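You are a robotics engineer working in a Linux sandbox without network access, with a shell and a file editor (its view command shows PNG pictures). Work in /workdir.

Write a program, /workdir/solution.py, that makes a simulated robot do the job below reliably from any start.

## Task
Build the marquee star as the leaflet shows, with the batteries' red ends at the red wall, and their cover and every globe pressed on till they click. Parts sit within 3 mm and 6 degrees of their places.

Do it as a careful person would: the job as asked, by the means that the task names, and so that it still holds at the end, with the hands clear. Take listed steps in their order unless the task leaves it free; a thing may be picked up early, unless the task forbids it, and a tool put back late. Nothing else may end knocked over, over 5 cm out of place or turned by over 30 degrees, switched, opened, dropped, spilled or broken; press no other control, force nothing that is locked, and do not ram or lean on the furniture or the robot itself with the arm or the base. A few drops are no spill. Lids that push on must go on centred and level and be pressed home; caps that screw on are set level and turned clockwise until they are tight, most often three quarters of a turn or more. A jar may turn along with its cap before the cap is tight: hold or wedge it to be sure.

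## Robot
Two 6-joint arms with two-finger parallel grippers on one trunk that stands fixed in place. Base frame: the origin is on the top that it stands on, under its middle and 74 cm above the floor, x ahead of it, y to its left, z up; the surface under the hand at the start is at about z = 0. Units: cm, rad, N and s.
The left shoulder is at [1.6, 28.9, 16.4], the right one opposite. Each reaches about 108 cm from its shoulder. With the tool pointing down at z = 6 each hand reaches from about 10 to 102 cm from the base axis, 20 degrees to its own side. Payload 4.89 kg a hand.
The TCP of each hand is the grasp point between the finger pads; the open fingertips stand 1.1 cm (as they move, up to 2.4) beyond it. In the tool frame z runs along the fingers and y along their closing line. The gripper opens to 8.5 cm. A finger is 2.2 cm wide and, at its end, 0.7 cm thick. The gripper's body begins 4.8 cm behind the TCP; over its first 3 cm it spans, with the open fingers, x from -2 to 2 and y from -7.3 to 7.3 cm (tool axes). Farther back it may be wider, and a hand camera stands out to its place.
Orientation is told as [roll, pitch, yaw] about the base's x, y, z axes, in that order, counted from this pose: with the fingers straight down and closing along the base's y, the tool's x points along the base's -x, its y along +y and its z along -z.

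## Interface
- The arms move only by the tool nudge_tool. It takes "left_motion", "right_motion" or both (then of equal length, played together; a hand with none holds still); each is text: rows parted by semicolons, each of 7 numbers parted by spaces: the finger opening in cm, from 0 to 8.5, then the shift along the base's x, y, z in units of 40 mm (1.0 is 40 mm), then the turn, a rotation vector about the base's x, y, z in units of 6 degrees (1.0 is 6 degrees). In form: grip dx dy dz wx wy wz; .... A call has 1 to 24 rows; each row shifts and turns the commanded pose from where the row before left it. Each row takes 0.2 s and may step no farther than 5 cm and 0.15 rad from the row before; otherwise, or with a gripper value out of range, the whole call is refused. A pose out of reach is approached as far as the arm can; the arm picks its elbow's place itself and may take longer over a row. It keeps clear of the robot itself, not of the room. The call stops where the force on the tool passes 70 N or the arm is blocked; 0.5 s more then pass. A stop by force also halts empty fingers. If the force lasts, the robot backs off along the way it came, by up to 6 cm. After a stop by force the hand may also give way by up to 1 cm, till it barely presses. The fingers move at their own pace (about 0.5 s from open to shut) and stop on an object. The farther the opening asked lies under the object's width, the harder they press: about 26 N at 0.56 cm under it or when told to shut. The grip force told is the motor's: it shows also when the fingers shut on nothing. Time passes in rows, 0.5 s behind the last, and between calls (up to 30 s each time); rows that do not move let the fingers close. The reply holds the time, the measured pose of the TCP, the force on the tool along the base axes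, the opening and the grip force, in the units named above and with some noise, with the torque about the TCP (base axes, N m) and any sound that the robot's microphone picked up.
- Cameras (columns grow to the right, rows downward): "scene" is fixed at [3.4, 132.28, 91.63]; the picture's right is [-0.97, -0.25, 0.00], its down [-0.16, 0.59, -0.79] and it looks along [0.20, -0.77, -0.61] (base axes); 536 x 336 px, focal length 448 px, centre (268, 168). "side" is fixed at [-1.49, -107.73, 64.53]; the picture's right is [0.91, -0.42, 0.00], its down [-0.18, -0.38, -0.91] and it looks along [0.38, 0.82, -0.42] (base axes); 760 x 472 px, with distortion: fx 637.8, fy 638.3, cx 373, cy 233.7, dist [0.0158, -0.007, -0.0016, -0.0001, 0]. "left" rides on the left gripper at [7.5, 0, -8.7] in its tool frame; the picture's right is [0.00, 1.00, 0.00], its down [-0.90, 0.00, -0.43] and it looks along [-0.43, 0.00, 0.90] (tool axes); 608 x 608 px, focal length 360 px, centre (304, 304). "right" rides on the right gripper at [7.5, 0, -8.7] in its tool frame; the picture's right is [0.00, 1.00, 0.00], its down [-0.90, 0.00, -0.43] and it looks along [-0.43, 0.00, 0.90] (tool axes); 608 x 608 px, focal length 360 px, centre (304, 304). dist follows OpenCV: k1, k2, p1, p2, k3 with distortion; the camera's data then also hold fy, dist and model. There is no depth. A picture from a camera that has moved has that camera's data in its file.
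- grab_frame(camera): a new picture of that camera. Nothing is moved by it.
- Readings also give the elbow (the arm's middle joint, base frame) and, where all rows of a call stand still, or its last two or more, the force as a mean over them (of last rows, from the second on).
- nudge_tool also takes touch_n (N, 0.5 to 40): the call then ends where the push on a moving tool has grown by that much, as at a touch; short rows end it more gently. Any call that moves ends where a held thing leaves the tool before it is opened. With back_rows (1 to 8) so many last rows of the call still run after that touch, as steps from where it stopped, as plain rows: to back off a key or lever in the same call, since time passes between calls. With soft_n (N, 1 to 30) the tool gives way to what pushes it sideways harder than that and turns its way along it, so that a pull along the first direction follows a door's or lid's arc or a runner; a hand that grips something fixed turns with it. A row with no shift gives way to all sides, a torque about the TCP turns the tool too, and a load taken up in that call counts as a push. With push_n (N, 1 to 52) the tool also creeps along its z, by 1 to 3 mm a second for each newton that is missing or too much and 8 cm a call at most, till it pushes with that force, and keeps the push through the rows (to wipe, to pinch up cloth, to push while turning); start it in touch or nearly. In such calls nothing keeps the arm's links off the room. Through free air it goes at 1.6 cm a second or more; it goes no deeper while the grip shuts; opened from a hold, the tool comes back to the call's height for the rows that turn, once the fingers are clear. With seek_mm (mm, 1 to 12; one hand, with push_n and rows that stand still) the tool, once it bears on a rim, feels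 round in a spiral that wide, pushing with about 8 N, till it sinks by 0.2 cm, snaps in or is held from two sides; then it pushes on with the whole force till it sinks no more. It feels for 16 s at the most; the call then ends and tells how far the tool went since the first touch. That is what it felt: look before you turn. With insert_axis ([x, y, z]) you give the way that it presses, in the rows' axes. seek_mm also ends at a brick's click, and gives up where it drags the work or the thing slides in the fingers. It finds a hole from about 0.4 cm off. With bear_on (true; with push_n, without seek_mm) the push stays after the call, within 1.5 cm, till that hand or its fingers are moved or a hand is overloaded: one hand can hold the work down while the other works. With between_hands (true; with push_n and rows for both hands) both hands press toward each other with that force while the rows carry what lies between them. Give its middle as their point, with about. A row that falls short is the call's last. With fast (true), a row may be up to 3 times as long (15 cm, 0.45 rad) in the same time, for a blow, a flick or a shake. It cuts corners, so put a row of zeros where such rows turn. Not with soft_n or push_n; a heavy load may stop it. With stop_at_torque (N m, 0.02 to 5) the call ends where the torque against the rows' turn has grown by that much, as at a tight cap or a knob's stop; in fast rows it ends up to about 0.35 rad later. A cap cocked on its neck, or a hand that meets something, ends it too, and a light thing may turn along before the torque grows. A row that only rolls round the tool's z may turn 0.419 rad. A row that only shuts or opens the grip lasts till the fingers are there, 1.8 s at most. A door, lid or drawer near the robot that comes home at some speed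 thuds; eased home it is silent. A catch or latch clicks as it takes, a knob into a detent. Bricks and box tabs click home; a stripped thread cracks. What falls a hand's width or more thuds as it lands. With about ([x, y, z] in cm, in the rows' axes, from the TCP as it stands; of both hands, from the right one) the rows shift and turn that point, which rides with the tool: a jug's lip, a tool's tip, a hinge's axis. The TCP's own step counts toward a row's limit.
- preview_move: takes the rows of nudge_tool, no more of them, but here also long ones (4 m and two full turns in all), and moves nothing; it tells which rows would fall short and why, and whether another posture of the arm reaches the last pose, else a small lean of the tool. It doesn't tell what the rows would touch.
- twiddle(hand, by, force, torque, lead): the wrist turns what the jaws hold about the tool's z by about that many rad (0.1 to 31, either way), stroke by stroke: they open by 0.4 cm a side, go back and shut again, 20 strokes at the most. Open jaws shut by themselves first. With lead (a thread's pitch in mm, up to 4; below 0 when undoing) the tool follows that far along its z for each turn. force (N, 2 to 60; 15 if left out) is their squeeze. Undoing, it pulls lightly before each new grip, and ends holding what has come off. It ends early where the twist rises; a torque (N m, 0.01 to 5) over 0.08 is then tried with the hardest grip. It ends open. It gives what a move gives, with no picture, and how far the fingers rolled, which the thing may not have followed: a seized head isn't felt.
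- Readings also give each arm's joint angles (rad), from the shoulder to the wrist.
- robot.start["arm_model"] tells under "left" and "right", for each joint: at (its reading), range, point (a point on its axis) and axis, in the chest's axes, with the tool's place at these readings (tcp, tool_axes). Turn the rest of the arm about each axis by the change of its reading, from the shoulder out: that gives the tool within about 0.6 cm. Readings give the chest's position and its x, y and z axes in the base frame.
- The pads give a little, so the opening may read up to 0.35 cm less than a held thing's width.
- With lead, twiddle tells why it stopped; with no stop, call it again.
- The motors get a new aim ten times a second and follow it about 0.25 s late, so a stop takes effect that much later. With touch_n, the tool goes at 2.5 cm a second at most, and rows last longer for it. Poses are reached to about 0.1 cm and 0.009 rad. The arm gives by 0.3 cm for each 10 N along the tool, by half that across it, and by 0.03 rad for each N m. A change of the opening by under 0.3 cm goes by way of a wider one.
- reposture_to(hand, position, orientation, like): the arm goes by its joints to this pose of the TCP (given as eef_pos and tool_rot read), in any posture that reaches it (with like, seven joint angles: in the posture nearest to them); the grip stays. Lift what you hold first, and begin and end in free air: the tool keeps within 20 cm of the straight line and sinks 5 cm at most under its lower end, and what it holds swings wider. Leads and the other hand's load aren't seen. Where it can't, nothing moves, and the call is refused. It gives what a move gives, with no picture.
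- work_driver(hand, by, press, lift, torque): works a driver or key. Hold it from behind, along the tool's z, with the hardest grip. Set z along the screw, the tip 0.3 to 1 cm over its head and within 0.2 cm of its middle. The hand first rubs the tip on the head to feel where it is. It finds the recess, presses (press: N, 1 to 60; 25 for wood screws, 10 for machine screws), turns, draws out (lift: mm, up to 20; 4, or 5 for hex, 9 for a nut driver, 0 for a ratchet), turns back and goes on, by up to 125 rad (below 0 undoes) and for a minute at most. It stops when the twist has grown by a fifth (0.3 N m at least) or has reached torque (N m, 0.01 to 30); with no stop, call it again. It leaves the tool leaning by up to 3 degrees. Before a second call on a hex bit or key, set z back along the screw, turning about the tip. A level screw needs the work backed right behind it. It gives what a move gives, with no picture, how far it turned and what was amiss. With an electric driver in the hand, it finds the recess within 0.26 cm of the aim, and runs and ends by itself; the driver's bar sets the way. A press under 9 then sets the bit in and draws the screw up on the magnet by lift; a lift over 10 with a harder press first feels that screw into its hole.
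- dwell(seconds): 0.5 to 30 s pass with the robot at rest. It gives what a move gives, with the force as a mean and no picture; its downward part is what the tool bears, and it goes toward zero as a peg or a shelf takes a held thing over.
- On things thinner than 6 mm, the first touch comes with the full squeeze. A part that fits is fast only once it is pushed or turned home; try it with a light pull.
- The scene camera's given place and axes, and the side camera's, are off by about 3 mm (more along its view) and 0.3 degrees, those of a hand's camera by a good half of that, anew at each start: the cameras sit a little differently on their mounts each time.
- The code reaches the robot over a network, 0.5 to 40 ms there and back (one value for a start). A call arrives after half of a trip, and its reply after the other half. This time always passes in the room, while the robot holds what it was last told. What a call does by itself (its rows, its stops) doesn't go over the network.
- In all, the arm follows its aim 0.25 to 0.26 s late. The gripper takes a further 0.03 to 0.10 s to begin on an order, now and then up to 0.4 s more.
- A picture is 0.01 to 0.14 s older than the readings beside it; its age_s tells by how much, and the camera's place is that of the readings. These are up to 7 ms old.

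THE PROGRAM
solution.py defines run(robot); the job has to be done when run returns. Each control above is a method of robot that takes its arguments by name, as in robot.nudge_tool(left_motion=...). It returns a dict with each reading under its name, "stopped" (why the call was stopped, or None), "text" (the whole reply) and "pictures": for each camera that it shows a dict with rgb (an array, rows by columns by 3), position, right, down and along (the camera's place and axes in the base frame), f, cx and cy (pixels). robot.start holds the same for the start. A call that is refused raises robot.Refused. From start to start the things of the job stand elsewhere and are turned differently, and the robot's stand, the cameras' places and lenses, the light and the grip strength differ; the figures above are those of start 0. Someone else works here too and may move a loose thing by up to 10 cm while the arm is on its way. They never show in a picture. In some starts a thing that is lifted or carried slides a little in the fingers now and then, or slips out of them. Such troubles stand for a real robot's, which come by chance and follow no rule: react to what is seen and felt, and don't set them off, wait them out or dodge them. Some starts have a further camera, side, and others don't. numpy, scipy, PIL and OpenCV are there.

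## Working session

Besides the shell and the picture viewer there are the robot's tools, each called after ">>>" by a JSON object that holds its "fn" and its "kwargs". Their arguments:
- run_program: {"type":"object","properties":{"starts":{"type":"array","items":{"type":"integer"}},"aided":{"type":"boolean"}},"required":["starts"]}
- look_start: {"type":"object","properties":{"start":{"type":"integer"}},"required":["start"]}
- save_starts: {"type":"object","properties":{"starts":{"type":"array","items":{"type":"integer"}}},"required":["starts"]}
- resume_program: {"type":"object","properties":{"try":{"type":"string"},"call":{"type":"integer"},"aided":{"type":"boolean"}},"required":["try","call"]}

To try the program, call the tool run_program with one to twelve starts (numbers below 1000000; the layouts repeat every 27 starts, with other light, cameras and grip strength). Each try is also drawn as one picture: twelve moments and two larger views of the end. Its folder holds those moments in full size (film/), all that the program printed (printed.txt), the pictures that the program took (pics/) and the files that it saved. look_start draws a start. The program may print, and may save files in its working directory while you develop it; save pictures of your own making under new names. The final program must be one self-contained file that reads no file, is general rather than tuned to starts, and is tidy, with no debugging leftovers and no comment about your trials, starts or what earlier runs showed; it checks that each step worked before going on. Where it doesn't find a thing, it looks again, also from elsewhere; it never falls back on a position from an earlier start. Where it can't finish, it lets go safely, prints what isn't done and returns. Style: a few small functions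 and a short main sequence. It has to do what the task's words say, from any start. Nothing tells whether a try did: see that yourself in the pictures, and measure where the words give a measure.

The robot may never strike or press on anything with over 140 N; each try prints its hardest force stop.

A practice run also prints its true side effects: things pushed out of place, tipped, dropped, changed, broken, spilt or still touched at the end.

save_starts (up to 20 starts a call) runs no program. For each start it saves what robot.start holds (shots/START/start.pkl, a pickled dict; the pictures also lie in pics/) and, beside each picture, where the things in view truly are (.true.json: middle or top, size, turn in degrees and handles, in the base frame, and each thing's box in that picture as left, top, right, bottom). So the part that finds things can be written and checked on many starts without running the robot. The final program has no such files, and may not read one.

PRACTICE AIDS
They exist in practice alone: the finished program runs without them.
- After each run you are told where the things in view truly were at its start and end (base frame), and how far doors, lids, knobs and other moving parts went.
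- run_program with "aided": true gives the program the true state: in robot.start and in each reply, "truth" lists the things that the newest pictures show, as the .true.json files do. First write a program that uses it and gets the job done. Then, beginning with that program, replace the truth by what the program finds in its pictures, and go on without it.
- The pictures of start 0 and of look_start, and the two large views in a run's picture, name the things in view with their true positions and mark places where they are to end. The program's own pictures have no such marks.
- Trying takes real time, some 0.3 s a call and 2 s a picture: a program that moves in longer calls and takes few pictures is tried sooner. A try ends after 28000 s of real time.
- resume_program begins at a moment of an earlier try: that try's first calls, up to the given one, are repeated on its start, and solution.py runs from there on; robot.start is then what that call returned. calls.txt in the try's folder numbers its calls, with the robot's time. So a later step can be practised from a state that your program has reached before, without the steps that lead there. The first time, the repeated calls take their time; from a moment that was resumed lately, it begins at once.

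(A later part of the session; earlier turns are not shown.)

>>> {"fn": "run_program", "kwargs": {"starts": [30,33,34,36,38,39], "aided": true}}

```text
start 30: the program ran to its end; ended at 1496 s after 838 calls; force stops 0; side effects: none; picture: runs/025_start30/film.png
truly, at the start (base frame, cm): marquee star middle [39.0, 14.5, 2.4], turned -93.0 degrees; star face middle [29.0, 50.6, 0.9], turned -1.0 degrees; green battery middle [23.0, -29.8, 0.7], turned -161.0 degrees; green battery middle [11.3, 16.0, 0.7], turned 105.0 degrees; battery cover middle [14.1, -8.2, 0.5], turned -1.0 degrees; pink globe middle [31.2, -6.6, 2.2], turned -87.0 degrees; white globe middle [31.5, -11.4, 2.2], turned -87.0 degrees; pink globe middle [32.1, -21.0, 2.2], turned -87.0 degrees; white globe middle [31.8, -16.2, 2.2], turned -87.0 degrees; pink globe middle [44.7, -6.0, 1.6], turned -19.0 degrees; white globe middle [34.4, -37.8, 1.6], turned -146.0 degrees; pink globe middle [37.0, -11.1, 2.2], turned -87.0 degrees; white globe middle [37.6, -20.6, 2.2], turned -87.0 degrees; pink globe middle [50.6, -14.5, 1.6], turned -43.0 degrees; white globe middle [45.6, -18.4, 1.6], turned -67.0 degrees; star leaflet middle [67.2, 15.4, 13.3], turned -88.0 degrees
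truly, at the end (base frame, cm): marquee star middle [39.0, 14.6, 2.4], turned -94.0 degrees; star face middle [29.0, 50.6, 0.9], turned -1.0 degrees; green battery middle [18.9, 16.0, 0.7], turned -121.0 degrees; green battery middle [34.1, 16.0, 1.3], turned -52.0 degrees; battery cover middle [14.1, -8.2, 0.5], turned -1.0 degrees; pink globe middle [31.2, -6.6, 2.2], turned -87.0 degrees; white globe middle [31.5, -11.4, 2.2], turned -87.0 degrees; pink globe middle [32.1, -21.0, 2.2], turned -87.0 degrees; white globe middle [31.8, -16.2, 2.2], turned -87.0 degrees; pink globe middle [44.7, -6.0, 1.6], turned -19.0 degrees; white globe middle [34.4, -37.8, 1.6], turned -146.0 degrees; pink globe middle [37.0, -11.1, 2.2], turned -87.0 degrees; white globe middle [37.6, -20.6, 2.2], turned -87.0 degrees; pink globe middle [50.6, -14.5, 1.6], turned -43.0 degrees; white globe middle [45.6, -18.4, 1.6], turned -67.0 degrees
Fitting a battery: the battery left the fingers.
Fitting a battery: the battery does not go home.
Fitting a battery: the battery does not go home.
Fitting a battery: the battery does not go home.
Fitting a battery: the battery does not go home.
Fitting a battery: the battery does not go home.
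Not fitted: battery, battery, cover, face, white globe, white globe, pink globe.

start 33: the program ran to its end; ended at 1334 s after 639 calls; force stops 0; side effects: none; picture: runs/025_start33/film.png
truly, at the start (base frame, cm): marquee star middle [25.0, 14.3, 2.4], turned -89.0 degrees; star face middle [35.7, 49.9, 0.9], turned 22.0 degrees; green battery middle [9.9, -28.0, 0.7], turned 19.0 degrees; green battery middle [42.0, -15.3, 0.7], turned 108.0 degrees; battery cover middle [0.9, -15.4, 0.5], turned 26.0 degrees; pink globe middle [27.8, -7.1, 2.2], turned -90.0 degrees; white globe middle [27.8, -11.9, 2.2], turned -90.0 degrees; pink globe middle [27.8, -21.5, 2.2], turned -90.0 degrees; white globe middle [17.8, -17.3, 1.6], turned 72.0 degrees; pink globe middle [41.8, -6.3, 1.6], turned 169.0 degrees; white globe middle [19.0, -27.7, 1.6], turned -117.0 degrees; pink globe middle [33.3, -11.9, 2.2], turned -90.0 degrees; white globe middle [33.3, -21.5, 2.2], turned -90.0 degrees; pink globe middle [26.7, -31.5, 1.6], turned 102.0 degrees; white globe middle [33.3, -16.7, 2.2], turned -90.0 degrees; star leaflet middle [58.6, 5.9, 13.3], turned -84.0 degrees
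truly, at the end (base frame, cm): marquee star middle [25.0, 14.0, 2.4], turned -89.0 degrees; star face middle [35.7, 49.9, 0.9], turned 22.0 degrees; green battery middle [24.8, 14.0, 1.8], turned -88.0 degrees; green battery middle [22.1, 14.0, 1.7], turned -89.0 degrees; battery cover middle [20.1, 0.6, 0.5], turned -52.0 degrees; pink globe middle [27.8, -7.1, 2.2], turned -90.0 degrees; white globe middle [27.8, -11.9, 2.2], turned -90.0 degrees; pink globe middle [27.8, -21.5, 2.2], turned -90.0 degrees; white globe middle [17.8, -17.3, 1.6], turned 72.0 degrees; pink globe middle [41.8, -6.3, 1.6], turned 169.0 degrees; white globe middle [19.0, -27.7, 1.6], turned -117.0 degrees; pink globe middle [33.3, -11.9, 2.2], turned -90.0 degrees; white globe middle [33.3, -21.5, 2.2], turned -90.0 degrees; pink globe middle [26.7, -31.5, 1.6], turned 102.0 degrees; white globe middle [33.3, -16.7, 2.2], turned -90.0 degrees
Fitting a battery: the battery left the fingers.
Fitting a battery: the battery left the fingers.
Fitting a cover: the cover left the fingers.
Fitting a cover: the fingers missed the cover.
Fitting a cover: the fingers missed the cover.
Fitting a cover: the fingers missed the cover.
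Fitting a cover: the fingers missed the cover.
Fitting a cover: the fingers missed the cover.
Not fitted: cover, face, white globe, white globe, pink globe.

start 34: the program ran to its end; ended at 2215 s after 1174 calls; force stops 0; side effects: none; picture: runs/025_start34/film.png
truly, at the start (base frame, cm): marquee star middle [37.9, 14.0, 2.4], turned 7.0 degrees; star face middle [37.0, 52.7, 0.9], turned 5.0 degrees; green battery middle [8.8, -16.0, 0.7], turned -124.0 degrees; green battery middle [12.7, 10.0, 0.7], turned -84.0 degrees; battery cover middle [21.7, -25.7, 0.5], turned -151.0 degrees; pink globe middle [25.9, -5.0, 2.2], turned -53.0 degrees; white globe middle [19.7, -16.6, 1.6], turned -161.0 degrees; pink globe middle [35.3, -21.3, 2.2], turned -84.0 degrees; white globe middle [34.9, -16.6, 2.2], turned -84.0 degrees; pink globe middle [39.4, -6.5, 2.2], turned -84.0 degrees; white globe middle [31.7, -38.5, 1.6], turned -37.0 degrees; pink globe middle [43.4, -11.0, 1.6], turned 61.0 degrees; white globe middle [40.8, -20.8, 2.2], turned -84.0 degrees; pink globe middle [50.7, -25.2, 1.6], turned -134.0 degrees; white globe middle [40.3, -16.0, 2.2], turned -84.0 degrees; star leaflet middle [67.5, 18.8, 13.3], turned -85.0 degrees
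truly, at the end (base frame, cm): marquee star middle [38.2, 13.9, 2.4], turned 7.0 degrees; star face middle [37.0, 52.7, 0.9], turned 5.0 degrees; green battery middle [21.0, 5.1, 0.7], turned -120.0 degrees; green battery middle [38.5, 11.1, 1.7], turned 7.0 degrees; battery cover middle [21.7, -25.7, 0.5], turned -151.0 degrees; pink globe middle [25.9, -5.0, 2.2], turned -53.0 degrees; white globe middle [19.7, -16.6, 1.6], turned -161.0 degrees; pink globe middle [35.3, -21.3, 2.2], turned -84.0 degrees; white globe middle [34.9, -16.6, 2.2], turned -84.0 degrees; pink globe middle [39.4, -6.5, 2.2], turned -84.0 degrees; white globe middle [31.7, -38.5, 1.6], turned -37.0 degrees; pink globe middle [43.4, -11.0, 1.6], turned 61.0 degrees; white globe middle [40.8, -20.8, 2.2], turned -84.0 degrees; pink globe middle [50.7, -25.2, 1.6], turned -134.0 degrees; white globe middle [40.3, -16.0, 2.2], turned -84.0 degrees
Fitting a battery: the battery left the fingers.
Fitting a battery: the battery does not go home.
Fitting a battery: the battery does not go home.
Fitting a battery: the battery does not go home.
Fitting a battery: the battery does not go home.
Fitting a battery: the battery does not go home.
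Not fitted: battery, battery, cover, face, white globe, white globe, pink globe.

start 36: the program ran to its end; ended at 1037 s after 466 calls; force stops 0; side effects: none; picture: runs/025_start36/film.png
truly, at the start (base frame, cm): marquee star middle [31.0, 19.3, 2.4], turned -81.0 degrees; star face middle [32.9, 56.5, 0.9], turned 16.0 degrees; green battery middle [44.6, -14.4, 0.7], turned -136.0 degrees; green battery middle [10.4, 19.7, 0.7], turned -124.0 degrees; battery cover middle [13.3, -13.7, 0.5], turned 21.0 degrees; pink globe middle [26.5, -1.7, 2.2], turned -91.0 degrees; white globe middle [26.4, -6.5, 2.2], turned -91.0 degrees; pink globe middle [26.3, -16.1, 2.2], turned -91.0 degrees; white globe middle [26.3, -11.3, 2.2], turned -91.0 degrees; pink globe middle [37.8, -1.2, 1.6], turned -49.0 degrees; white globe middle [25.2, -27.6, 1.6], turned 131.0 degrees; pink globe middle [44.3, -5.8, 1.6], turned -12.0 degrees; white globe middle [31.8, -16.2, 2.2], turned -91.0 degrees; pink globe middle [45.7, -23.5, 1.6], turned 178.0 degrees; white globe middle [31.8, -11.4, 2.2], turned -91.0 degrees; star leaflet middle [61.0, 6.3, 13.3], turned -85.0 degrees
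truly, at the end (base frame, cm): marquee star middle [31.0, 19.3, 2.4], turned -81.0 degrees; star face middle [32.9, 56.5, 0.9], turned 16.0 degrees; green battery middle [30.9, 19.3, 1.8], turned -83.0 degrees; green battery middle [28.2, 18.8, 1.7], turned -81.0 degrees; battery cover middle [13.3, -13.7, 0.5], turned 21.0 degrees; pink globe middle [26.5, -1.7, 2.2], turned -91.0 degrees; white globe middle [26.4, -6.5, 2.2], turned -91.0 degrees; pink globe middle [26.3, -16.1, 2.2], turned -91.0 degrees; white globe middle [26.3, -11.3, 2.2], turned -91.0 degrees; pink globe middle [40.4, -8.2, 1.6], turned 99.0 degrees; white globe middle [25.2, -27.6, 1.6], turned 131.0 degrees; pink globe middle [44.3, -5.8, 1.6], turned -12.0 degrees; white globe middle [31.8, -16.2, 2.2], turned -91.0 degrees; pink globe middle [45.7, -23.5, 1.6], turned 178.0 degrees; white globe middle [31.8, -11.4, 2.2], turned -91.0 degrees
Fitting a battery: the battery left the fingers.
Fitting a battery: there is no way to grip a battery.
Fitting a battery: the battery left the fingers.
Fitting a battery: there is no way to grip a battery.
Fitting a battery: there is no way to grip a battery.
Fitting a battery: the fingers missed the battery.
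Fitting a battery: the battery left the fingers.
Not fitted: battery, cover, face, white globe, white globe, pink globe.

start 38: the program ran to its end; ended at 2272 s after 1244 calls; force stops 0; side effects: none; picture: runs/025_start38/film.png
truly, at the start (base frame, cm): marquee star middle [32.7, 22.7, 2.4], turned -97.0 degrees; star face middle [38.5, 58.0, 0.9], turned -70.0 degrees; green battery middle [8.2, 14.8, 0.7], turned -61.0 degrees; green battery middle [41.8, -25.2, 0.7], turned 56.0 degrees; battery cover middle [18.7, -12.0, 0.5], turned 30.0 degrees; pink globe middle [27.8, -2.1, 2.2], turned -90.0 degrees; white globe middle [27.8, -6.9, 2.2], turned -90.0 degrees; pink globe middle [27.8, -16.5, 2.2], turned -90.0 degrees; white globe middle [27.8, -11.7, 2.2], turned -90.0 degrees; pink globe middle [39.1, 0.9, 1.6], turned -52.0 degrees; white globe middle [17.1, -25.2, 1.6], turned 5.0 degrees; pink globe middle [45.8, -4.9, 1.6], turned 87.0 degrees; white globe middle [33.3, -16.5, 2.2], turned -90.0 degrees; pink globe middle [42.9, -11.2, 1.6], turned 0.0 degrees; white globe middle [48.3, -12.8, 1.6], turned 14.0 degrees; star leaflet middle [62.6, 13.9, 13.3], turned -92.0 degrees
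truly, at the end (base frame, cm): marquee star middle [33.3, 23.1, 2.4], turned -98.0 degrees; star face middle [38.5, 58.0, 0.9], turned -70.0 degrees; green battery middle [30.5, 23.5, 1.7], turned -98.0 degrees; green battery middle [23.9, 6.8, 0.7], turned 48.0 degrees; battery cover middle [18.7, -12.0, 0.5], turned 30.0 degrees; pink globe middle [27.8, -2.1, 2.2], turned -90.0 degrees; white globe middle [27.8, -6.9, 2.2], turned -90.0 degrees; pink globe middle [27.8, -16.5, 2.2], turned -90.0 degrees; white globe middle [27.8, -11.7, 2.2], turned -90.0 degrees; pink globe middle [39.1, 0.9, 1.6], turned -52.0 degrees; white globe middle [17.1, -25.2, 1.6], turned 5.0 degrees; pink globe middle [45.8, -4.9, 1.6], turned 87.0 degrees; white globe middle [33.3, -16.5, 2.2], turned -90.0 degrees; pink globe middle [42.9, -11.2, 1.6], turned 0.0 degrees; white globe middle [48.3, -12.8, 1.6], turned 14.0 degrees
Fitting a battery: the battery left the fingers.
Fitting a battery: the battery does not go home.
Fitting a battery: the battery does not go home.
Fitting a battery: the battery does not go home.
Fitting a battery: the battery does not go home.
Fitting a battery: the battery does not go home.
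Not fitted: battery, battery, cover, face, white globe, white globe, pink globe.

start 39: the program ran to its end; ended at 2258 s after 1205 calls; force stops 0; side effects: none; picture: runs/025_start39/film.png
truly, at the start (base frame, cm): marquee star middle [37.4, 17.1, 2.4], turned -95.0 degrees; star face middle [34.5, 53.4, 0.9], turned 83.0 degrees; green battery middle [12.4, -8.6, 0.7], turned -125.0 degrees; green battery middle [18.2, 12.0, 0.7], turned 155.0 degrees; battery cover middle [16.1, -19.0, 0.5], turned 155.0 degrees; pink globe middle [17.3, 0.8, 1.6], turned 9.0 degrees; white globe middle [32.8, -11.9, 2.2], turned -90.0 degrees; pink globe middle [32.8, -21.5, 2.2], turned -90.0 degrees; white globe middle [32.8, -16.7, 2.2], turned -90.0 degrees; pink globe middle [49.9, -6.8, 1.6], turned -14.0 degrees; white globe middle [28.3, -24.2, 1.6], turned 172.0 degrees; pink globe middle [44.8, -12.2, 1.6], turned 58.0 degrees; white globe middle [50.6, -24.2, 1.6], turned 96.0 degrees; pink globe middle [24.1, -35.4, 1.6], turned 56.0 degrees; white globe middle [45.5, -17.1, 1.6], turned -178.0 degrees; star leaflet middle [65.7, 20.1, 13.3], turned -95.0 degrees
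truly, at the end (base frame, cm): marquee star middle [36.9, 16.6, 2.4], turned -95.0 degrees; star face middle [34.5, 53.4, 0.9], turned 83.0 degrees; green battery middle [17.2, 18.0, 0.7], turned -120.0 degrees; green battery middle [34.1, 16.8, 1.7], turned -96.0 degrees; battery cover middle [16.1, -19.0, 0.5], turned 155.0 degrees; pink globe middle [17.3, 0.8, 1.6], turned 9.0 degrees; white globe middle [32.8, -11.9, 2.2], turned -90.0 degrees; pink globe middle [32.8, -21.5, 2.2], turned -90.0 degrees; white globe middle [32.8, -16.7, 2.2], turned -90.0 degrees; pink globe middle [49.9, -6.8, 1.6], turned -14.0 degrees; white globe middle [28.3, -24.2, 1.6], turned 172.0 degrees; pink globe middle [44.8, -12.2, 1.6], turned 58.0 degrees; white globe middle [50.6, -24.2, 1.6], turned 96.0 degrees; pink globe middle [24.1, -35.4, 1.6], turned 56.0 degrees; white globe middle [45.5, -17.1, 1.6], turned -178.0 degrees
Fitting a battery: the battery left the fingers.
Fitting a battery: the battery does not go home.
Fitting a battery: the battery does not go home.
Fitting a battery: the battery does not go home.
Fitting a battery: the battery does not go home.
Fitting a battery: the battery does not go home.
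Not fitted: battery, battery, cover, face, white globe, white globe, pink globe.
```

```bash
cd /workdir && for s in 30 34; do echo "=== $s"; grep -v "nudge\|lower\|loose\|leaflet\|rim " runs/025_start$s/trace.txt | cut -c1-250 | head -32; done
```

```text
=== 30
   0    0 FAULT planned over
   0    0 STEP 0 battery real 0
  43   66   choose grip a battery cost 0.59 [ 11.16  16.03   2.58 104.82   0.  ] clear 9.00 [ 11.16  16.03   0.73 104.82   0.  ] q1.00 ready
  46   99   choose grip a battery cost 0.53 [ 11.25  16.1    2.58 105.36   0.  ] clear 9.00 [ 11.25  16.1    0.73 105.36   0.  ] q0.85 ready
  50  109    shut 1.43 [11.19 16.12  2.53]
  55  119   held [0.15 0.   1.86] change [0.15 0.   0.01] turn -0.42 q0.97/1 pitch 0.3
  56  119 FAULT drop [36.16 14.81 12.01]
  58  121 TROUBLE the battery left the fingers
 110  216   seen 35.7  15.    4.4 -98.9   0. ] 0.86; [  79.2   21.5    4.  -108.2    0. ] 0.93; [  23.1  -29.7    0.7 -160.6    0. ] 0.86; [ 36.4  16.3   0.7 -90.1   0. ] 0.86; [ 36.7  16.3   5.  -88.5   0. ] 0.75; [ 36.5  15.7   3.5 -84.9   0. ] 0.7
 110  216   truth [23.0, -29.8, 0.7] {'yaw': -161.0, 'tilt': 0}; [36.3, 15.9, 2.4] {'yaw': -90.0, 'tilt': 32}; [14.1, -8.2, 0.5] {'yaw': -1.0, 'tilt': 0}
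 119  216   choose grip a battery cost 3.76 [36.31 16.    4.47 83.41  0.  ] clear 0.13 [ 36.31  16.     2.62 -96.59   0.  ] q0.82 ready
 121  251   seen [ 36.3  16.    2.4 -91.    0. ] 0.79
 121  251   truth [23.0, -29.8, 0.7] {'yaw': -161.0, 'tilt': 0}; [36.3, 15.9, 2.4] {'yaw': -90.0, 'tilt': 32}; [14.1, -8.2, 0.5] {'yaw': -1.0, 'tilt': 0}; [23.1, -8.0, 0.5] {'yaw': -90.0, 'tilt': 0}
 137  251   choose grip a battery cost 4.16 [ 23.63 -29.49   2.78  19.37  15.  ] clear 5.31 [  23.11  -29.68    0.73 -160.63    0.  ] q0.86 RELAY lean 15
 139  258   seen [  23.1  -29.7    0.7 -160.9    0. ] 0.92; [  23.1  -29.7    0.3 -160.8    0. ] 0.99
 139  258   truth [23.0, -29.8, 0.7] {'yaw': -161.0, 'tilt': 0}; [36.3, 15.9, 2.4] {'yaw': -90.0, 'tilt': 32}; [14.1, -8.2, 0.5] {'yaw': -1.0, 'tilt': 0}
 148  258   choose grip a battery cost 2.86 [ 23.63 -29.51   2.36  19.16  15.  ] clear 5.13 [  23.11  -29.69    0.3  -160.84    0.  ] q0.99 RELAY lean 15
 153  269    shut 1.43 [ 23.6  -29.48   2.78]
 155  271   choose put the battery down cost 0.00 [ 44.54 -35.11   2.78 -12.    15.  ] clear 6.28 [ 44.   -35.     0.72 168.     0.  ] q1.00 RELAY lean 15
 161  284   choose grip a battery cost 0.04 [ 44.   -35.     2.58 -12.     0.  ] clear 5.16 [ 44.   -35.     0.72 168.     0.  ] q1.00 ready
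 163  286   seen [ 44.1 -34.8   0.3 167.4   0. ] 0.89; [ 44.  -34.8   0.7 167.4   0. ] 0.90
 163  286   truth [43.9, -34.9, 0.7] {'yaw': 167.0, 'tilt': 9}; [36.3, 15.9, 2.4] {'yaw': -90.0, 'tilt': 32}; [14.1, -8.2, 0.5] {'yaw': -1.0, 'tilt': 0}
 164  286   choose grip a battery cost 0.31 [ 43.98 -34.8    2.58 -12.63   0.  ] clear 5.06 [ 43.98 -34.8    0.73 167.37   0.  ] q0.90 ready
 168  297    shut 1.42 [ 44.02 -34.75   2.52]
 172  303   held [-0.07  0.01  1.77] change [-0.07  0.01 -0.08] turn 0.42 q0.93/1 pitch -1.4
 173  303   seat [36.14 14.68  3.47 86.19  0.  ]
 174  307   pressed False off [0.07 0.02 2.96] yaw -0.31
 178  309   held [-0.05  0.02  1.73] change [ 0.02  0.01 -0.04] turn 0.00 q0.98/1 pitch -0.5
 179  309   seat [36.17 14.71  3.43 86.24  0.  ]
 180  313   pressed False off [ 0.07 -0.05  2.94] yaw -0.86
 184  315   held [-0.03  0.04  1.7 ] change [ 0.02  0.02 -0.03] turn 0.00 q0.98/1 pitch -0.2
 185  315   seat [36.17 14.73  3.4  86.23  0.  ]
=== 34
   0    0 FAULT planned low
   0    0 STEP 0 battery real 0
  43   65   choose grip a battery cost 0.63 [12.71 10.14  2.58 96.19  0.  ] clear 4.59 [ 12.71  10.14   0.73 -83.81   0.  ] q0.98 ready
  46  100   choose grip a battery cost 0.41 [12.73 10.19  2.58 96.34  0.  ] clear 4.55 [ 12.73  10.19   0.73 -83.66   0.  ] q0.88 ready
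  50  110    shut 1.43 [12.79 10.21  2.56]
  54  116   held [ 0.14 -0.01  1.75] change [ 0.14 -0.01 -0.1 ] turn 0.19 q0.95/1 pitch -1.6
  55  116   seat [ 38.17  11.24   3.45 187.27   0.  ]
  56  120 FAULT drop [38.18 11.21  5.61]
  58  123 TROUBLE the battery left the fingers
 111  223   seen .  14.3  0. ] 0.94; [   8.8  -15.9    0.7 -123.7    0. ] 0.91; [37.9 10.8  3.5 12.9  0. ] 0.93; [37.8 11.3  0.7  7.1  0. ] 0.55; [   8.4  -16.1   -0.4 -123.7    0. ] 1.00; [38.4 10.9  0.7  6.9  0. ] 0.97; [38.1 11.5  0.7  7.   0. ] 0
 111  223   truth [8.8, -16.0, 0.7] {'yaw': -124.0, 'tilt': 0}; [38.3, 11.2, 2.3] {'yaw': 7.0, 'tilt': 8}; [21.7, -25.7, 0.5] {'yaw': -151.0, 'tilt': 0}
 112  223   choose grip a battery cost 0.83 [  8.41 -16.13   1.41  56.27   0.  ] clear 4.43 [   8.41  -16.13   -0.44 -123.73    0.  ] q1.00 ready
 114  258   seen [   9.1  -15.5    0.2 -123.5    0. ] 0.77; [   8.9  -15.9    0.7 -124.     0. ] 0.91
 114  258   truth [8.8, -16.0, 0.7] {'yaw': -124.0, 'tilt': 0}; [38.3, 11.2, 2.3] {'yaw': 7.0, 'tilt': 8}; [21.7, -25.7, 0.5] {'yaw': -151.0, 'tilt': 0}; [23.1, -8.0, 0.5] {'yaw': -90.0, 'tilt': 0}
 115  258   choose grip a battery cost 0.28 [  8.85 -15.86   2.58  55.95   0.  ] clear 4.84 [   8.85  -15.86    0.73 -124.05    0.  ] q0.91 ready
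 120  270    shut 1.44 [  8.69 -15.74   2.54]
 125  278   held [ 0.15 -0.03  1.74] change [ 0.15 -0.03 -0.11] turn -0.35 q0.83/15 pitch -1.8
 126  278   seat [ 38.18  11.24   3.44 187.79   0.  ]
 145  320   pressed False off [-0.08 -0.06  1.42] yaw 0.44
 149  322   held [ 0.13 -0.03  1.72] change [-0.02 -0.01 -0.01] turn 0.17 q0.94/1 pitch -1.5
 150  322   seat [ 38.19  11.23   3.42 187.6    0.  ]
 178  372   pressed False off [ 0.16 -0.12  1.42] yaw -0.70
 182  375   held [ 0.15 -0.07  1.79] change [ 0.02 -0.04  0.07] turn 0.17 q1.00/1 pitch -1.1
 183  375   seat [ 38.18  11.2    3.49 187.46   0.  ]
 208  422   pressed False off [0.11 0.1  1.44] yaw -0.49
 212  424   held [ 0.15 -0.05  1.79] change [-0.    0.02 -0.  ] turn -0.27 q0.97/1 pitch -1.4
 213  424   seat [ 38.17  11.22   3.49 187.7    0.  ]
 237  470   pressed False off [ 0.17 -0.19  1.38] yaw -0.91
 241  473   held [ 0.15 -0.    1.78] change [-0.    0.05 -0.01] turn 0.19 q0.95/1 pitch -1.5
 242  473   seat [ 38.19  11.24   3.48 187.5    0.  ]
 267  520   pressed False off [0.11 0.14 1.41] yaw -1.22
 267  520 TROUBLE the battery does not go home
```

```bash
cd /workdir && for s in 33 36; do echo "=== $s"; grep -v "nudge\|lower\|loose\|leaflet\|rim " runs/025_start$s/trace.txt | cut -c1-230 | head -75; done
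```

```text
=== 33
   0    0 FAULT planned way
   0    0 STEP 0 battery real 0
  43   66   choose grip a battery cost 1.04 [ 42.1  -15.39   2.58 108.53   0.  ] clear 2.64 [ 42.1  -15.39   0.73 108.53   0.  ] q0.94 ready
  46  101   choose grip a battery cost 0.62 [ 42.07 -15.35   2.58 108.64   0.  ] clear 2.85 [ 42.07 -15.35   0.73 108.64   0.  ] q0.85 ready
  50  112    shut 1.46 [ 42.03 -15.33   2.6 ]
  52  114 FAULT drop on the way [35.51  0.45 12.  ]
  53  119 TROUBLE the battery left the fingers
 105  213   seen  0.94; [35.9 -0.1  0.7 12.1  0. ] 0.87; [35.9 -0.1  0.7 12.   0. ] 0.88; [35.9  0.4 -0.  12.9  0. ] 0.98; [36.  -0.2  0.7 11.8  0. ] 0.86; [35.8 -0.1  0.7 11.6  0. ] 0.98; [35.6 -0.3  0.7 11.8  0. ] 0.98; [35.7 -0
 105  213   truth [9.9, -28.0, 0.7] {'yaw': 19.0, 'tilt': 0}; [35.9, -0.1, 0.7] {'yaw': 12.0, 'tilt': 21}; [0.9, -15.4, 0.5] {'yaw': 26.0, 'tilt': 0}; [18.1, -8.0, 0.5] {'yaw': -90.0, 'tilt': 0}
 106  213   choose grip a battery cost 0.43 [35.95 -0.19  1.95 11.95  0.  ] clear 2.17 [35.95 -0.19  0.1  11.95  0.  ] q1.00 ready
 109  251   seen [36.  -0.1  0.7 12.   0. ] 0.85; [36.1 -0.1  0.3 12.   0. ] 0.99
 109  251   truth [9.9, -28.0, 0.7] {'yaw': 19.0, 'tilt': 0}; [35.9, -0.1, 0.7] {'yaw': 12.0, 'tilt': 21}; [0.9, -15.4, 0.5] {'yaw': 26.0, 'tilt': 0}
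 110  251   choose grip a battery cost 0.09 [36.14 -0.05  2.2  12.01  0.  ] clear 2.31 [36.14 -0.05  0.35 12.01  0.  ] q0.99 ready
 115  262    shut 1.44 [36.12 -0.    2.58]
 119  268   held [0.16 0.1  1.83] change [ 0.16  0.1  -0.02] turn -0.36 q0.97/1 pitch 0.2
 120  268   seat [ 22.13  14.09   3.53 -88.25   0.  ]
 143  296   pressed True off [ 0.04 -0.03 -0.02] yaw 0.13
 146  300 FAULT planned over
 146  300 STEP 1 battery real 511
 149  300   choose grip a battery cost 4.33 [ 11.71 -27.42   2.66  19.22  45.  ] clear 1.15 [  9.88 -28.06   0.73  19.22   0.  ] q0.94 RELAY lean 45
 155  307   choose grip a battery cost 3.83 [ 11.79 -27.37   2.66  19.02  45.  ] clear 1.21 [  9.96 -28.     0.73  19.02   0.  ] q0.86 RELAY lean 45
 160  318    shut 1.41 [ 11.83 -27.4    2.61]
 162  320   choose put the battery down cost 0.01 [ 37.77 -37.79   2.66 -24.    45.  ] clear 6.54 [ 36.   -37.     0.72 336.     0.  ] q1.00 RELAY lean 45
 169  336   choose grip a battery cost 0.12 [ 36.   -37.     2.58 -24.     0.  ] clear 4.53 [ 36.   -37.     0.72 336.     0.  ] q1.00 ready
 172  341   choose grip a battery cost 0.46 [ 36.15 -36.91   2.58 -23.92   0.  ] clear 4.74 [ 36.15 -36.91   0.73 -23.92   0.  ] q0.85 ready
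 176  350    shut 1.44 [ 36.26 -36.92   2.52]
 180  357   held [0.06 0.06 1.87] change [0.06 0.06 0.02] turn 0.19 q0.98/1 pitch 0.3
 181  357 FAULT drop [24.98 14.4  11.95]
 183  359 TROUBLE the battery left the fingers
 235  454   seen ] 0.60; [ 24.1  13.7   0.7 -83.    0. ] 0.67; [ 24.9  13.6   3.2 -88.1   0. ] 0.84; [ 24.9  14.2   0.7 -87.    0. ] 0.85; [ 25.2  14.1   0.7 -89.6   0. ] 0.89; [ 25.1  14.7   4.7 -88.5   0. ] 0.86; [ 25.2  15.    
 235  454   truth [24.9, 14.3, 2.2] {'yaw': -88.0, 'tilt': 13}; [22.1, 14.3, 1.7] {'yaw': -88.0, 'tilt': 22}; [0.9, -15.4, 0.5] {'yaw': 26.0, 'tilt': 0}; [18.1, -8.0, 0.5] {'yaw': -90.0, 'tilt': 0}
 236  454   choose grip a battery cost 3.01 [25.   14.48  3.83 91.83  0.  ] clear 0.21 [ 25.    14.48   1.98 -88.17   0.  ] q0.98 ready
 238  489   seen [ 24.9  14.3   2.6 -88.    0. ] 0.90
 238  489   truth [24.9, 14.3, 2.2] {'yaw': -88.0, 'tilt': 13}; [22.1, 14.3, 1.7] {'yaw': -88.0, 'tilt': 22}; [0.9, -15.4, 0.5] {'yaw': 26.0, 'tilt': 0}; [18.1, -8.0, 0.5] {'yaw': -90.0, 'tilt': 0}
 239  489   choose grip a battery cost 3.00 [24.94 14.34  4.45 92.02  0.  ] clear 0.23 [ 24.94  14.34   2.6  -87.98   0.  ] q0.90 ready
 243  499    shut 1.42 [24.87 14.43  4.39]
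 247  502   held [-0.04 -0.09  2.58] change [-0.04 -0.09  0.73] turn -0.56 q0.74/15 pitch 1.3
 248  502   seat [24.82 14.27  4.28 91.96  0.  ]
 274  535   pressed False off [ 0.04  0.02 -0.21] yaw 0.17
 278  538   held [-0.1  -0.07  2.53] change [-0.06  0.01 -0.04] turn -0.09 q0.78/15 pitch 0.3
 279  538   seat [24.82 14.07  4.23 91.8   0.  ]
 305  571   pressed True off [ 0.04  0.08 -0.28] yaw 0.05
 308  575 FAULT planned way
 308  575 STEP 2 cover real 833
 309  575   choose grip a cover cost 0.84 [  0.95 -15.52   2.68  26.54   0.  ] clear 9.00 [  0.95 -15.52   0.18  26.54   0.  ] q1.00 ready
 312  580   choose grip a cover cost 0.08 [  1.04 -15.42   2.65  26.48   0.  ] clear 9.00 [  1.04 -15.42   0.15  26.48   0.  ] q1.00 ready
 316  591    shut 1.2 [  1.08 -15.35   2.69]
 318  592 FAULT drop on the way [18.61  7.32 12.  ]
 319  598 TROUBLE the cover left the fingers
 371  690   seen [ 20.1   0.7   1.4 126.5   0. ] 0.75; [ 20.    0.3   0.5 128.1   0. ] 0.97; [ 20.2   0.5   1.1 127.8   0. ] 0.97; [ 20.3   0.3   0.6 128.1   0. ] 0.97; [ 20.2   0.4   0.7 128.2   0. ] 1.00; [ 20.    0.3   0.4 128.
 371  690   truth [20.1, 0.6, 0.5] {'yaw': -52.0, 'tilt': 180}
 372  690   choose grip a cover cost 2.64 [ 20.31   0.57   3.4  126.49   0.  ] clear 0.35 [ 20.31   0.57   0.9  126.49   0.  ] q0.77 ready
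 374  724   seen [ 20.1   0.7   0.7 128.1   0. ] 0.95; [ 20.1   0.7   0.7 128.2   0. ] 0.95
 374  724   truth [20.1, 0.6, 0.5] {'yaw': -52.0, 'tilt': 180}
 375  724   choose grip a cover cost 1.97 [ 20.08   0.73   3.2  128.19   0.  ] clear 0.33 [ 20.08   0.73   0.7  128.19   0.  ] q0.95 ready
 380  736    shut 0.0 [20.14  0.69  3.61]
 381  736 TROUBLE the fingers missed the cover
 434  835   seen [16.9 -7.6  1.2 -3.9  0. ] 0.74; [ 20.    0.6   1.3 126.9   0. ] 0.78; [ 19.9   0.4   0.4 128.1   0. ] 0.98; [ 19.9   0.4   0.4 127.7   0. ] 0.98; [ 20.1   0.6   1.1 127.7   0. ] 0.97; [ 20.1   0.7   0.7 128.    0
 434  835   truth [20.1, 0.6, 0.5] {'yaw': -52.0, 'tilt': 180}
 435  835   choose grip a cover cost 1.32 [16.88 -7.58  3.73 -3.89  0.  ] clear 2.87 [16.88 -7.58  1.23 -3.89  0.  ] q0.74 ready
 438  874   seen [ 20.3   0.7   1.  128.3   0. ] 0.97
 438  874   truth [20.1, 0.6, 0.5] {'yaw': -52.0, 'tilt': 180}
 439  874   choose grip a cover cost 1.45 [ 20.27   0.66   3.54 128.26   0.  ] clear 0.44 [ 20.27   0.66   1.04 128.26   0.  ] q0.97 ready
 442  883   seen [ 20.1   0.7   0.7 128.2   0. ] 0.94; [ 20.1   0.7   0.8 127.8   0. ] 0.98
 442  883   truth [20.1, 0.6, 0.5] {'yaw': -52.0, 'tilt': 180}
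 443  883   choose grip a cover cost 1.51 [ 20.09   0.65   3.25 127.82   0.  ] clear 0.39 [ 20.09   0.65   0.75 127.82   0.  ] q0.98 ready
 448  895    shut 0.0 [20.19  0.52  3.66]
 449  896 TROUBLE the fingers missed the cover
 502  993   seen [ 20.3   1.1   1.7 126.7   0. ] 0.73; [ 20.1   0.9   0.4 128.4   0. ] 0.97; [ 20.1   0.3   0.6 128.    0. ] 0.97; [ 20.1   0.7   0.9 127.9   0. ] 1.00; [ 20.2   0.5   1.1 128.3   0. ] 1.00; [ 20.2   0.6   1.1 128.
 502  993   truth [20.1, 0.6, 0.5] {'yaw': -52.0, 'tilt': 180}
 503  993   choose grip a cover cost 2.56 [ 20.31   0.56   3.4  126.47   0.  ] clear 0.36 [ 20.31   0.56   0.9  126.47   0.  ] q0.79 ready
 505 1026   seen [ 20.1   0.7   0.7 128.1   0. ] 0.96; [ 20.1   0.7   0.8 127.8   0. ] 0.96
 505 1026   truth [20.1, 0.6, 0.5] {'yaw': -52.0, 'tilt': 180}
 506 1026   choose grip a cover cost 1.58 [ 20.08   0.7    3.33 127.81   0.  ] clear 0.39 [ 20.08   0.7    0.83 127.81   0.  ] q0.96 ready
 510 1037    shut 0.02 [20.17  0.71  3.44]
=== 36
   0    0 FAULT planned way
   0    0 STEP 0 battery real 0
  43   68   choose grip a battery cost 0.87 [ 44.55 -14.49   2.58  43.68   0.  ] clear 3.30 [  44.55  -14.49    0.73 -136.32    0.  ] q0.97 ready
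  47  105   choose grip a battery cost 0.35 [ 44.59 -14.47   2.58  43.53   0.  ] clear 3.26 [  44.59  -14.47    0.73 -136.47    0.  ] q0.90 ready
  51  116    shut 1.44 [ 44.62 -14.45   2.61]
  53  118 FAULT drop on the way [38.83  4.74 12.  ]
  54  122 TROUBLE the battery left the fingers
 106  217   seen     0.7 -124.2    0. ] 0.86; [  39.3    3.6    0.7 -104.6    0. ] 0.80; [  39.5    3.2    0.3 -103.3    0. ] 0.82; [  39.1    4.2    2.3 -105.3    0. ] 0.57; [  39.3    3.7    0.7 -104.4    0. ] 0.98; [  39.3    3
 106  217   truth [39.3, 3.6, 0.7] {'yaw': -105.0, 'tilt': 40}; [10.4, 19.7, 0.7] {'yaw': -124.0, 'tilt': 0}; [13.3, -13.7, 0.5] {'yaw': 21.0, 'tilt': 0}; [18.1, -3.0, 0.5] {'yaw': -90.0, 'tilt': 0}
 107  217   choose grip a battery cost 0.87 [10.31 19.66  2.58 56.02  0.  ] clear 4.17 [  10.31   19.66    0.73 -123.98    0.  ] q0.85 ready
 110  254   seen [  10.6   20.1   -0.  -124.3    0. ] 0.78; [  10.4   19.7    0.7 -124.2    0. ] 0.89
 110  254   truth [39.3, 3.6, 0.7] {'yaw': -105.0, 'tilt': 40}; [10.4, 19.7, 0.7] {'yaw': -124.0, 'tilt': 0}; [13.3, -13.7, 0.5] {'yaw': 21.0, 'tilt': 0}; [18.1, -3.0, 0.5] {'yaw': -90.0, 'tilt': 0}
 111  254   choose grip a battery cost 0.35 [10.37 19.67  2.58 55.78  0.  ] clear 4.14 [  10.37   19.67    0.73 -124.22    0.  ] q0.89 ready
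 115  263    shut 1.42 [10.46 19.76  2.45]
 119  268   held [0.14 0.03 1.67] change [ 0.14  0.03 -0.18] turn -0.10 q0.92/1 pitch -1.1
 120  268   seat [28.21 18.94  3.37 98.97  0.  ]
 142  295   pressed True off [-0.04  0.07 -0.03] yaw -0.08
 145  300 FAULT planned over
 145  300 STEP 1 battery real 533
 146  300   choose grip a battery cost 3.85 [ 38.99   2.56   2.82  74.37 -27.  ] clear 0.60 [  39.28    3.58    0.72 -105.63    0.  ] q0.86 RELAY lean -27
 148  304 TROUBLE there is no way to grip a battery
 201  399   seen   3.6    0.7 -104.7    0. ] 0.83; [  39.3    3.9    0.7 -105.2    0. ] 0.83; [ 29.1  20.    5.6 -71.8   0. ] 0.69; [  39.3    3.6    0.7 -105.4    0. ] 0.86; [  39.3    3.6    0.7 -105.     0. ] 0.81; [  39.2    3
 201  399   truth [39.3, 3.6, 0.7] {'yaw': -105.0, 'tilt': 40}; [28.2, 18.8, 1.7] {'yaw': -81.0, 'tilt': 5}; [13.3, -13.7, 0.5] {'yaw': 21.0, 'tilt': 0}; [18.1, -3.0, 0.5] {'yaw': -90.0, 'tilt': 0}
 202  399   choose grip a battery cost 1.03 [ 29.14  19.95   7.44 108.16   0.  ] clear 2.38 [ 29.14  19.95   5.59 -71.84   0.  ] q0.69 ready
 204  434   seen 
 204  434   truth [39.3, 3.6, 0.7] {'yaw': -105.0, 'tilt': 40}; [28.2, 18.8, 1.7] {'yaw': -81.0, 'tilt': 5}; [13.3, -13.7, 0.5] {'yaw': 21.0, 'tilt': 0}; [18.1, -3.0, 0.5] {'yaw': -90.0, 'tilt': 0}
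 205  434   choose grip a battery cost 4.05 [ 39.     2.55   2.82  74.51 -27.  ] clear 0.56 [  39.28    3.58    0.72 -105.49    0.  ] q0.81 RELAY lean -27
 207  439   seen [ 28.5  20.6   1.1 -65.1   0. ] 0.54; [  39.5    4.2    0.7 -105.     0. ] 0.58
 207  439   truth [39.3, 3.6, 0.7] {'yaw': -105.0, 'tilt': 40}; [28.2, 18.8, 1.7] {'yaw': -81.0, 'tilt': 5}; [13.3, -13.7, 0.5] {'yaw': 21.0, 'tilt': 0}
 208  439   choose grip a battery cost 4.57 [ 39.08   2.81   2.77  74.97 -36.  ] clear 0.60 [  39.47    4.25    0.73 -105.03    0.  ] q0.58 RELAY lean -36
 213  451    shut 1.43 [39.12  2.93  2.88]
 215  453   choose put the battery down cost 0.02 [ 40.54 -15.31   2.77  12.   -36.  ] clear 0.59 [ 42.   -15.     0.72 192.     0.  ] q1.00 RELAY lean -36
 222  470   choose grip a battery cost 0.10 [ 42.   -15.     2.58  12.     0.  ] clear 3.50 [ 42.   -15.     0.72 192.     0.  ] q1.00 ready
 224  474   seen [  41.6  -15.1    0.  -168.4    0. ] 0.80; [  41.3  -15.1    0.7 -168.4    0. ] 0.90
 224  474   truth [41.3, -15.1, 0.7] {'yaw': -168.0, 'tilt': 41}; [28.2, 18.8, 1.7] {'yaw': -81.0, 'tilt': 5}; [13.3, -13.7, 0.5] {'yaw': 21.0, 'tilt': 0}
 225  474   choose grip a battery cost 0.31 [ 41.26 -15.14   2.58  11.64   0.  ] clear 2.45 [  41.26  -15.14    0.73 -168.36    0.  ] q0.90 ready
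 229  484    shut 1.44 [ 41.31 -15.06   2.56]
 233  491   held [0.1  0.02 1.78] change [ 0.1   0.02 -0.07] turn -0.09 q0.81/15 pitch -1.5
 234  491 FAULT drop [30.86 19.32 11.96]
 236  494 TROUBLE the battery left the fingers
 288  588   seen ] 0.74; [ 31.1  19.5   2.9 -82.5   0. ] 0.88; [ 30.8  19.2   0.7 -82.3   0. ] 0.97; [ 30.9  19.6   0.7 -82.2   0. ] 1.00; [ 31.1  19.1   0.7 -82.    0. ] 0.96; [ 30.8  20.    4.6 -82.7   0. ] 0.90; [ 30.9  19.2   
 288  588   truth [30.9, 19.3, 2.2] {'yaw': -82.0, 'tilt': 47}; [28.2, 18.8, 1.7] {'yaw': -81.0, 'tilt': 5}; [13.3, -13.7, 0.5] {'yaw': 21.0, 'tilt': 0}; [18.1, -3.0, 0.5] {'yaw': -90.0, 'tilt': 0}
 288  588 TROUBLE there is no way to grip a battery
 340  713   seen [ 30.7  20.    0.7 -80.7   0. ] 0.69; [ 30.6  19.5   0.7 -82.4   0. ] 0.71; [ 30.7  19.3   0.7 -81.4   0. ] 0.87; [ 31.   19.    3.7 -82.3   0. ] 0.90; [ 31.1  19.7   4.8 -82.6   0. ] 0.87; [ 31.2  19.1   0.7 -81.
 340  713   truth [30.9, 19.3, 2.2] {'yaw': -82.0, 'tilt': 47}; [28.2, 18.8, 1.7] {'yaw': -81.0, 'tilt': 5}; [13.3, -13.7, 0.5] {'yaw': 21.0, 'tilt': 0}; [18.1, -3.0, 0.5] {'yaw': -90.0, 'tilt': 0}
 340  713 TROUBLE there is no way to grip a battery
 392  838   seen ] 0.86; [ 27.8  20.2   6.9 -79.5   0. ] 0.76; [ 31.3  19.7   3.9 -76.4   0. ] 0.85; [ 31.   19.3   0.7 -81.6   0. ] 0.94; [ 30.8  19.3   3.  -83.6   0. ] 0.97; [ 30.7  19.4   4.8 -81.9   0. ] 0.91; [ 31.1  19.1   
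 392  838   truth [30.9, 19.3, 2.2] {'yaw': -82.0, 'tilt': 47}; [28.2, 18.8, 1.7] {'yaw': -81.0, 'tilt': 5}; [13.3, -13.7, 0.5] {'yaw': 21.0, 'tilt': 0}; [18.1, -3.0, 0.5] {'yaw': -90.0, 'tilt': 0}
 393  838   choose grip a battery cost 0.84 [ 27.8   20.21   8.72 100.48   0.  ] clear 2.23 [ 27.8   20.21   6.87 -79.52   0.  ] q0.76 ready
 395  872   seen [ 31.   19.7   0.7 -80.6   0. ] 0.58; [ 30.8  19.3   2.9 -80.8   0. ] 0.90
 395  872   truth [30.9, 19.3, 2.2] {'yaw': -82.0, 'tilt': 47}; [28.2, 18.8, 1.7] {'yaw': -81.0, 'tilt': 5}; [13.3, -13.7, 0.5] {'yaw': 21.0, 'tilt': 0}; [18.1, -3.0, 0.5] {'yaw': -90.0, 'tilt': 0}
 396  872   choose grip a battery cost 2.00 [30.82 19.29  4.79 99.24  0.  ] clear 0.35 [ 30.82  19.29   2.94 -80.76   0.  ] q0.90 ready
 400  886    shut 0.0 [30.91 19.39  4.9 ]
 401  887 TROUBLE the fingers missed the battery
 454  982   seen ] 0.82; [ 30.9  19.5   0.7 -81.8   0. ] 0.86; [ 30.9  19.1   4.7 -82.2   0. ] 0.79; [ 31.2  19.5   3.  -79.6   0. ] 0.83; [ 30.8  19.4   2.  -80.5   0. ] 0.85; [ 30.8  19.7   3.  -82.5   0. ] 0.86; [ 30.7  19.4   
 454  982   truth [30.9, 19.3, 1.8] {'yaw': -82.0, 'tilt': 39}; [28.2, 18.8, 1.7] {'yaw': -81.0, 'tilt': 5}; [13.3, -13.7, 0.5] {'yaw': 21.0, 'tilt': 0}; [18.1, -3.0, 0.5] {'yaw': -90.0, 'tilt': 0}
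 455  982   choose grip a battery cost 4.97 [30.81 19.3   3.49 97.84  0.  ] clear 0.06 [ 30.81  19.3    1.64 -82.16   0.  ] q0.99 ready
 457 1017   seen [ 30.9  19.4   2.3 -81.5   0. ] 0.87
 457 1017   truth [30.9, 19.3, 1.8] {'yaw': -82.0, 'tilt': 39}; [28.2, 18.8, 1.7] {'yaw': -81.0, 'tilt': 5}; [13.3, -13.7, 0.5] {'yaw': 21.0, 'tilt': 0}; [18.1, -3.0, 0.5] {'yaw': -90.0, 'tilt': 0}
 458 1017   choose grip a battery cost 3.74 [30.89 19.4   4.18 98.48  0.  ] clear 0.17 [ 30.89  19.4    2.33 -81.52   0.  ] q0.87 ready
 462 1026    shut 1.42 [30.92 19.28  4.23]
 463 1027 TROUBLE the battery left the fingers
 466 1037 END pics 113 real 1605
```

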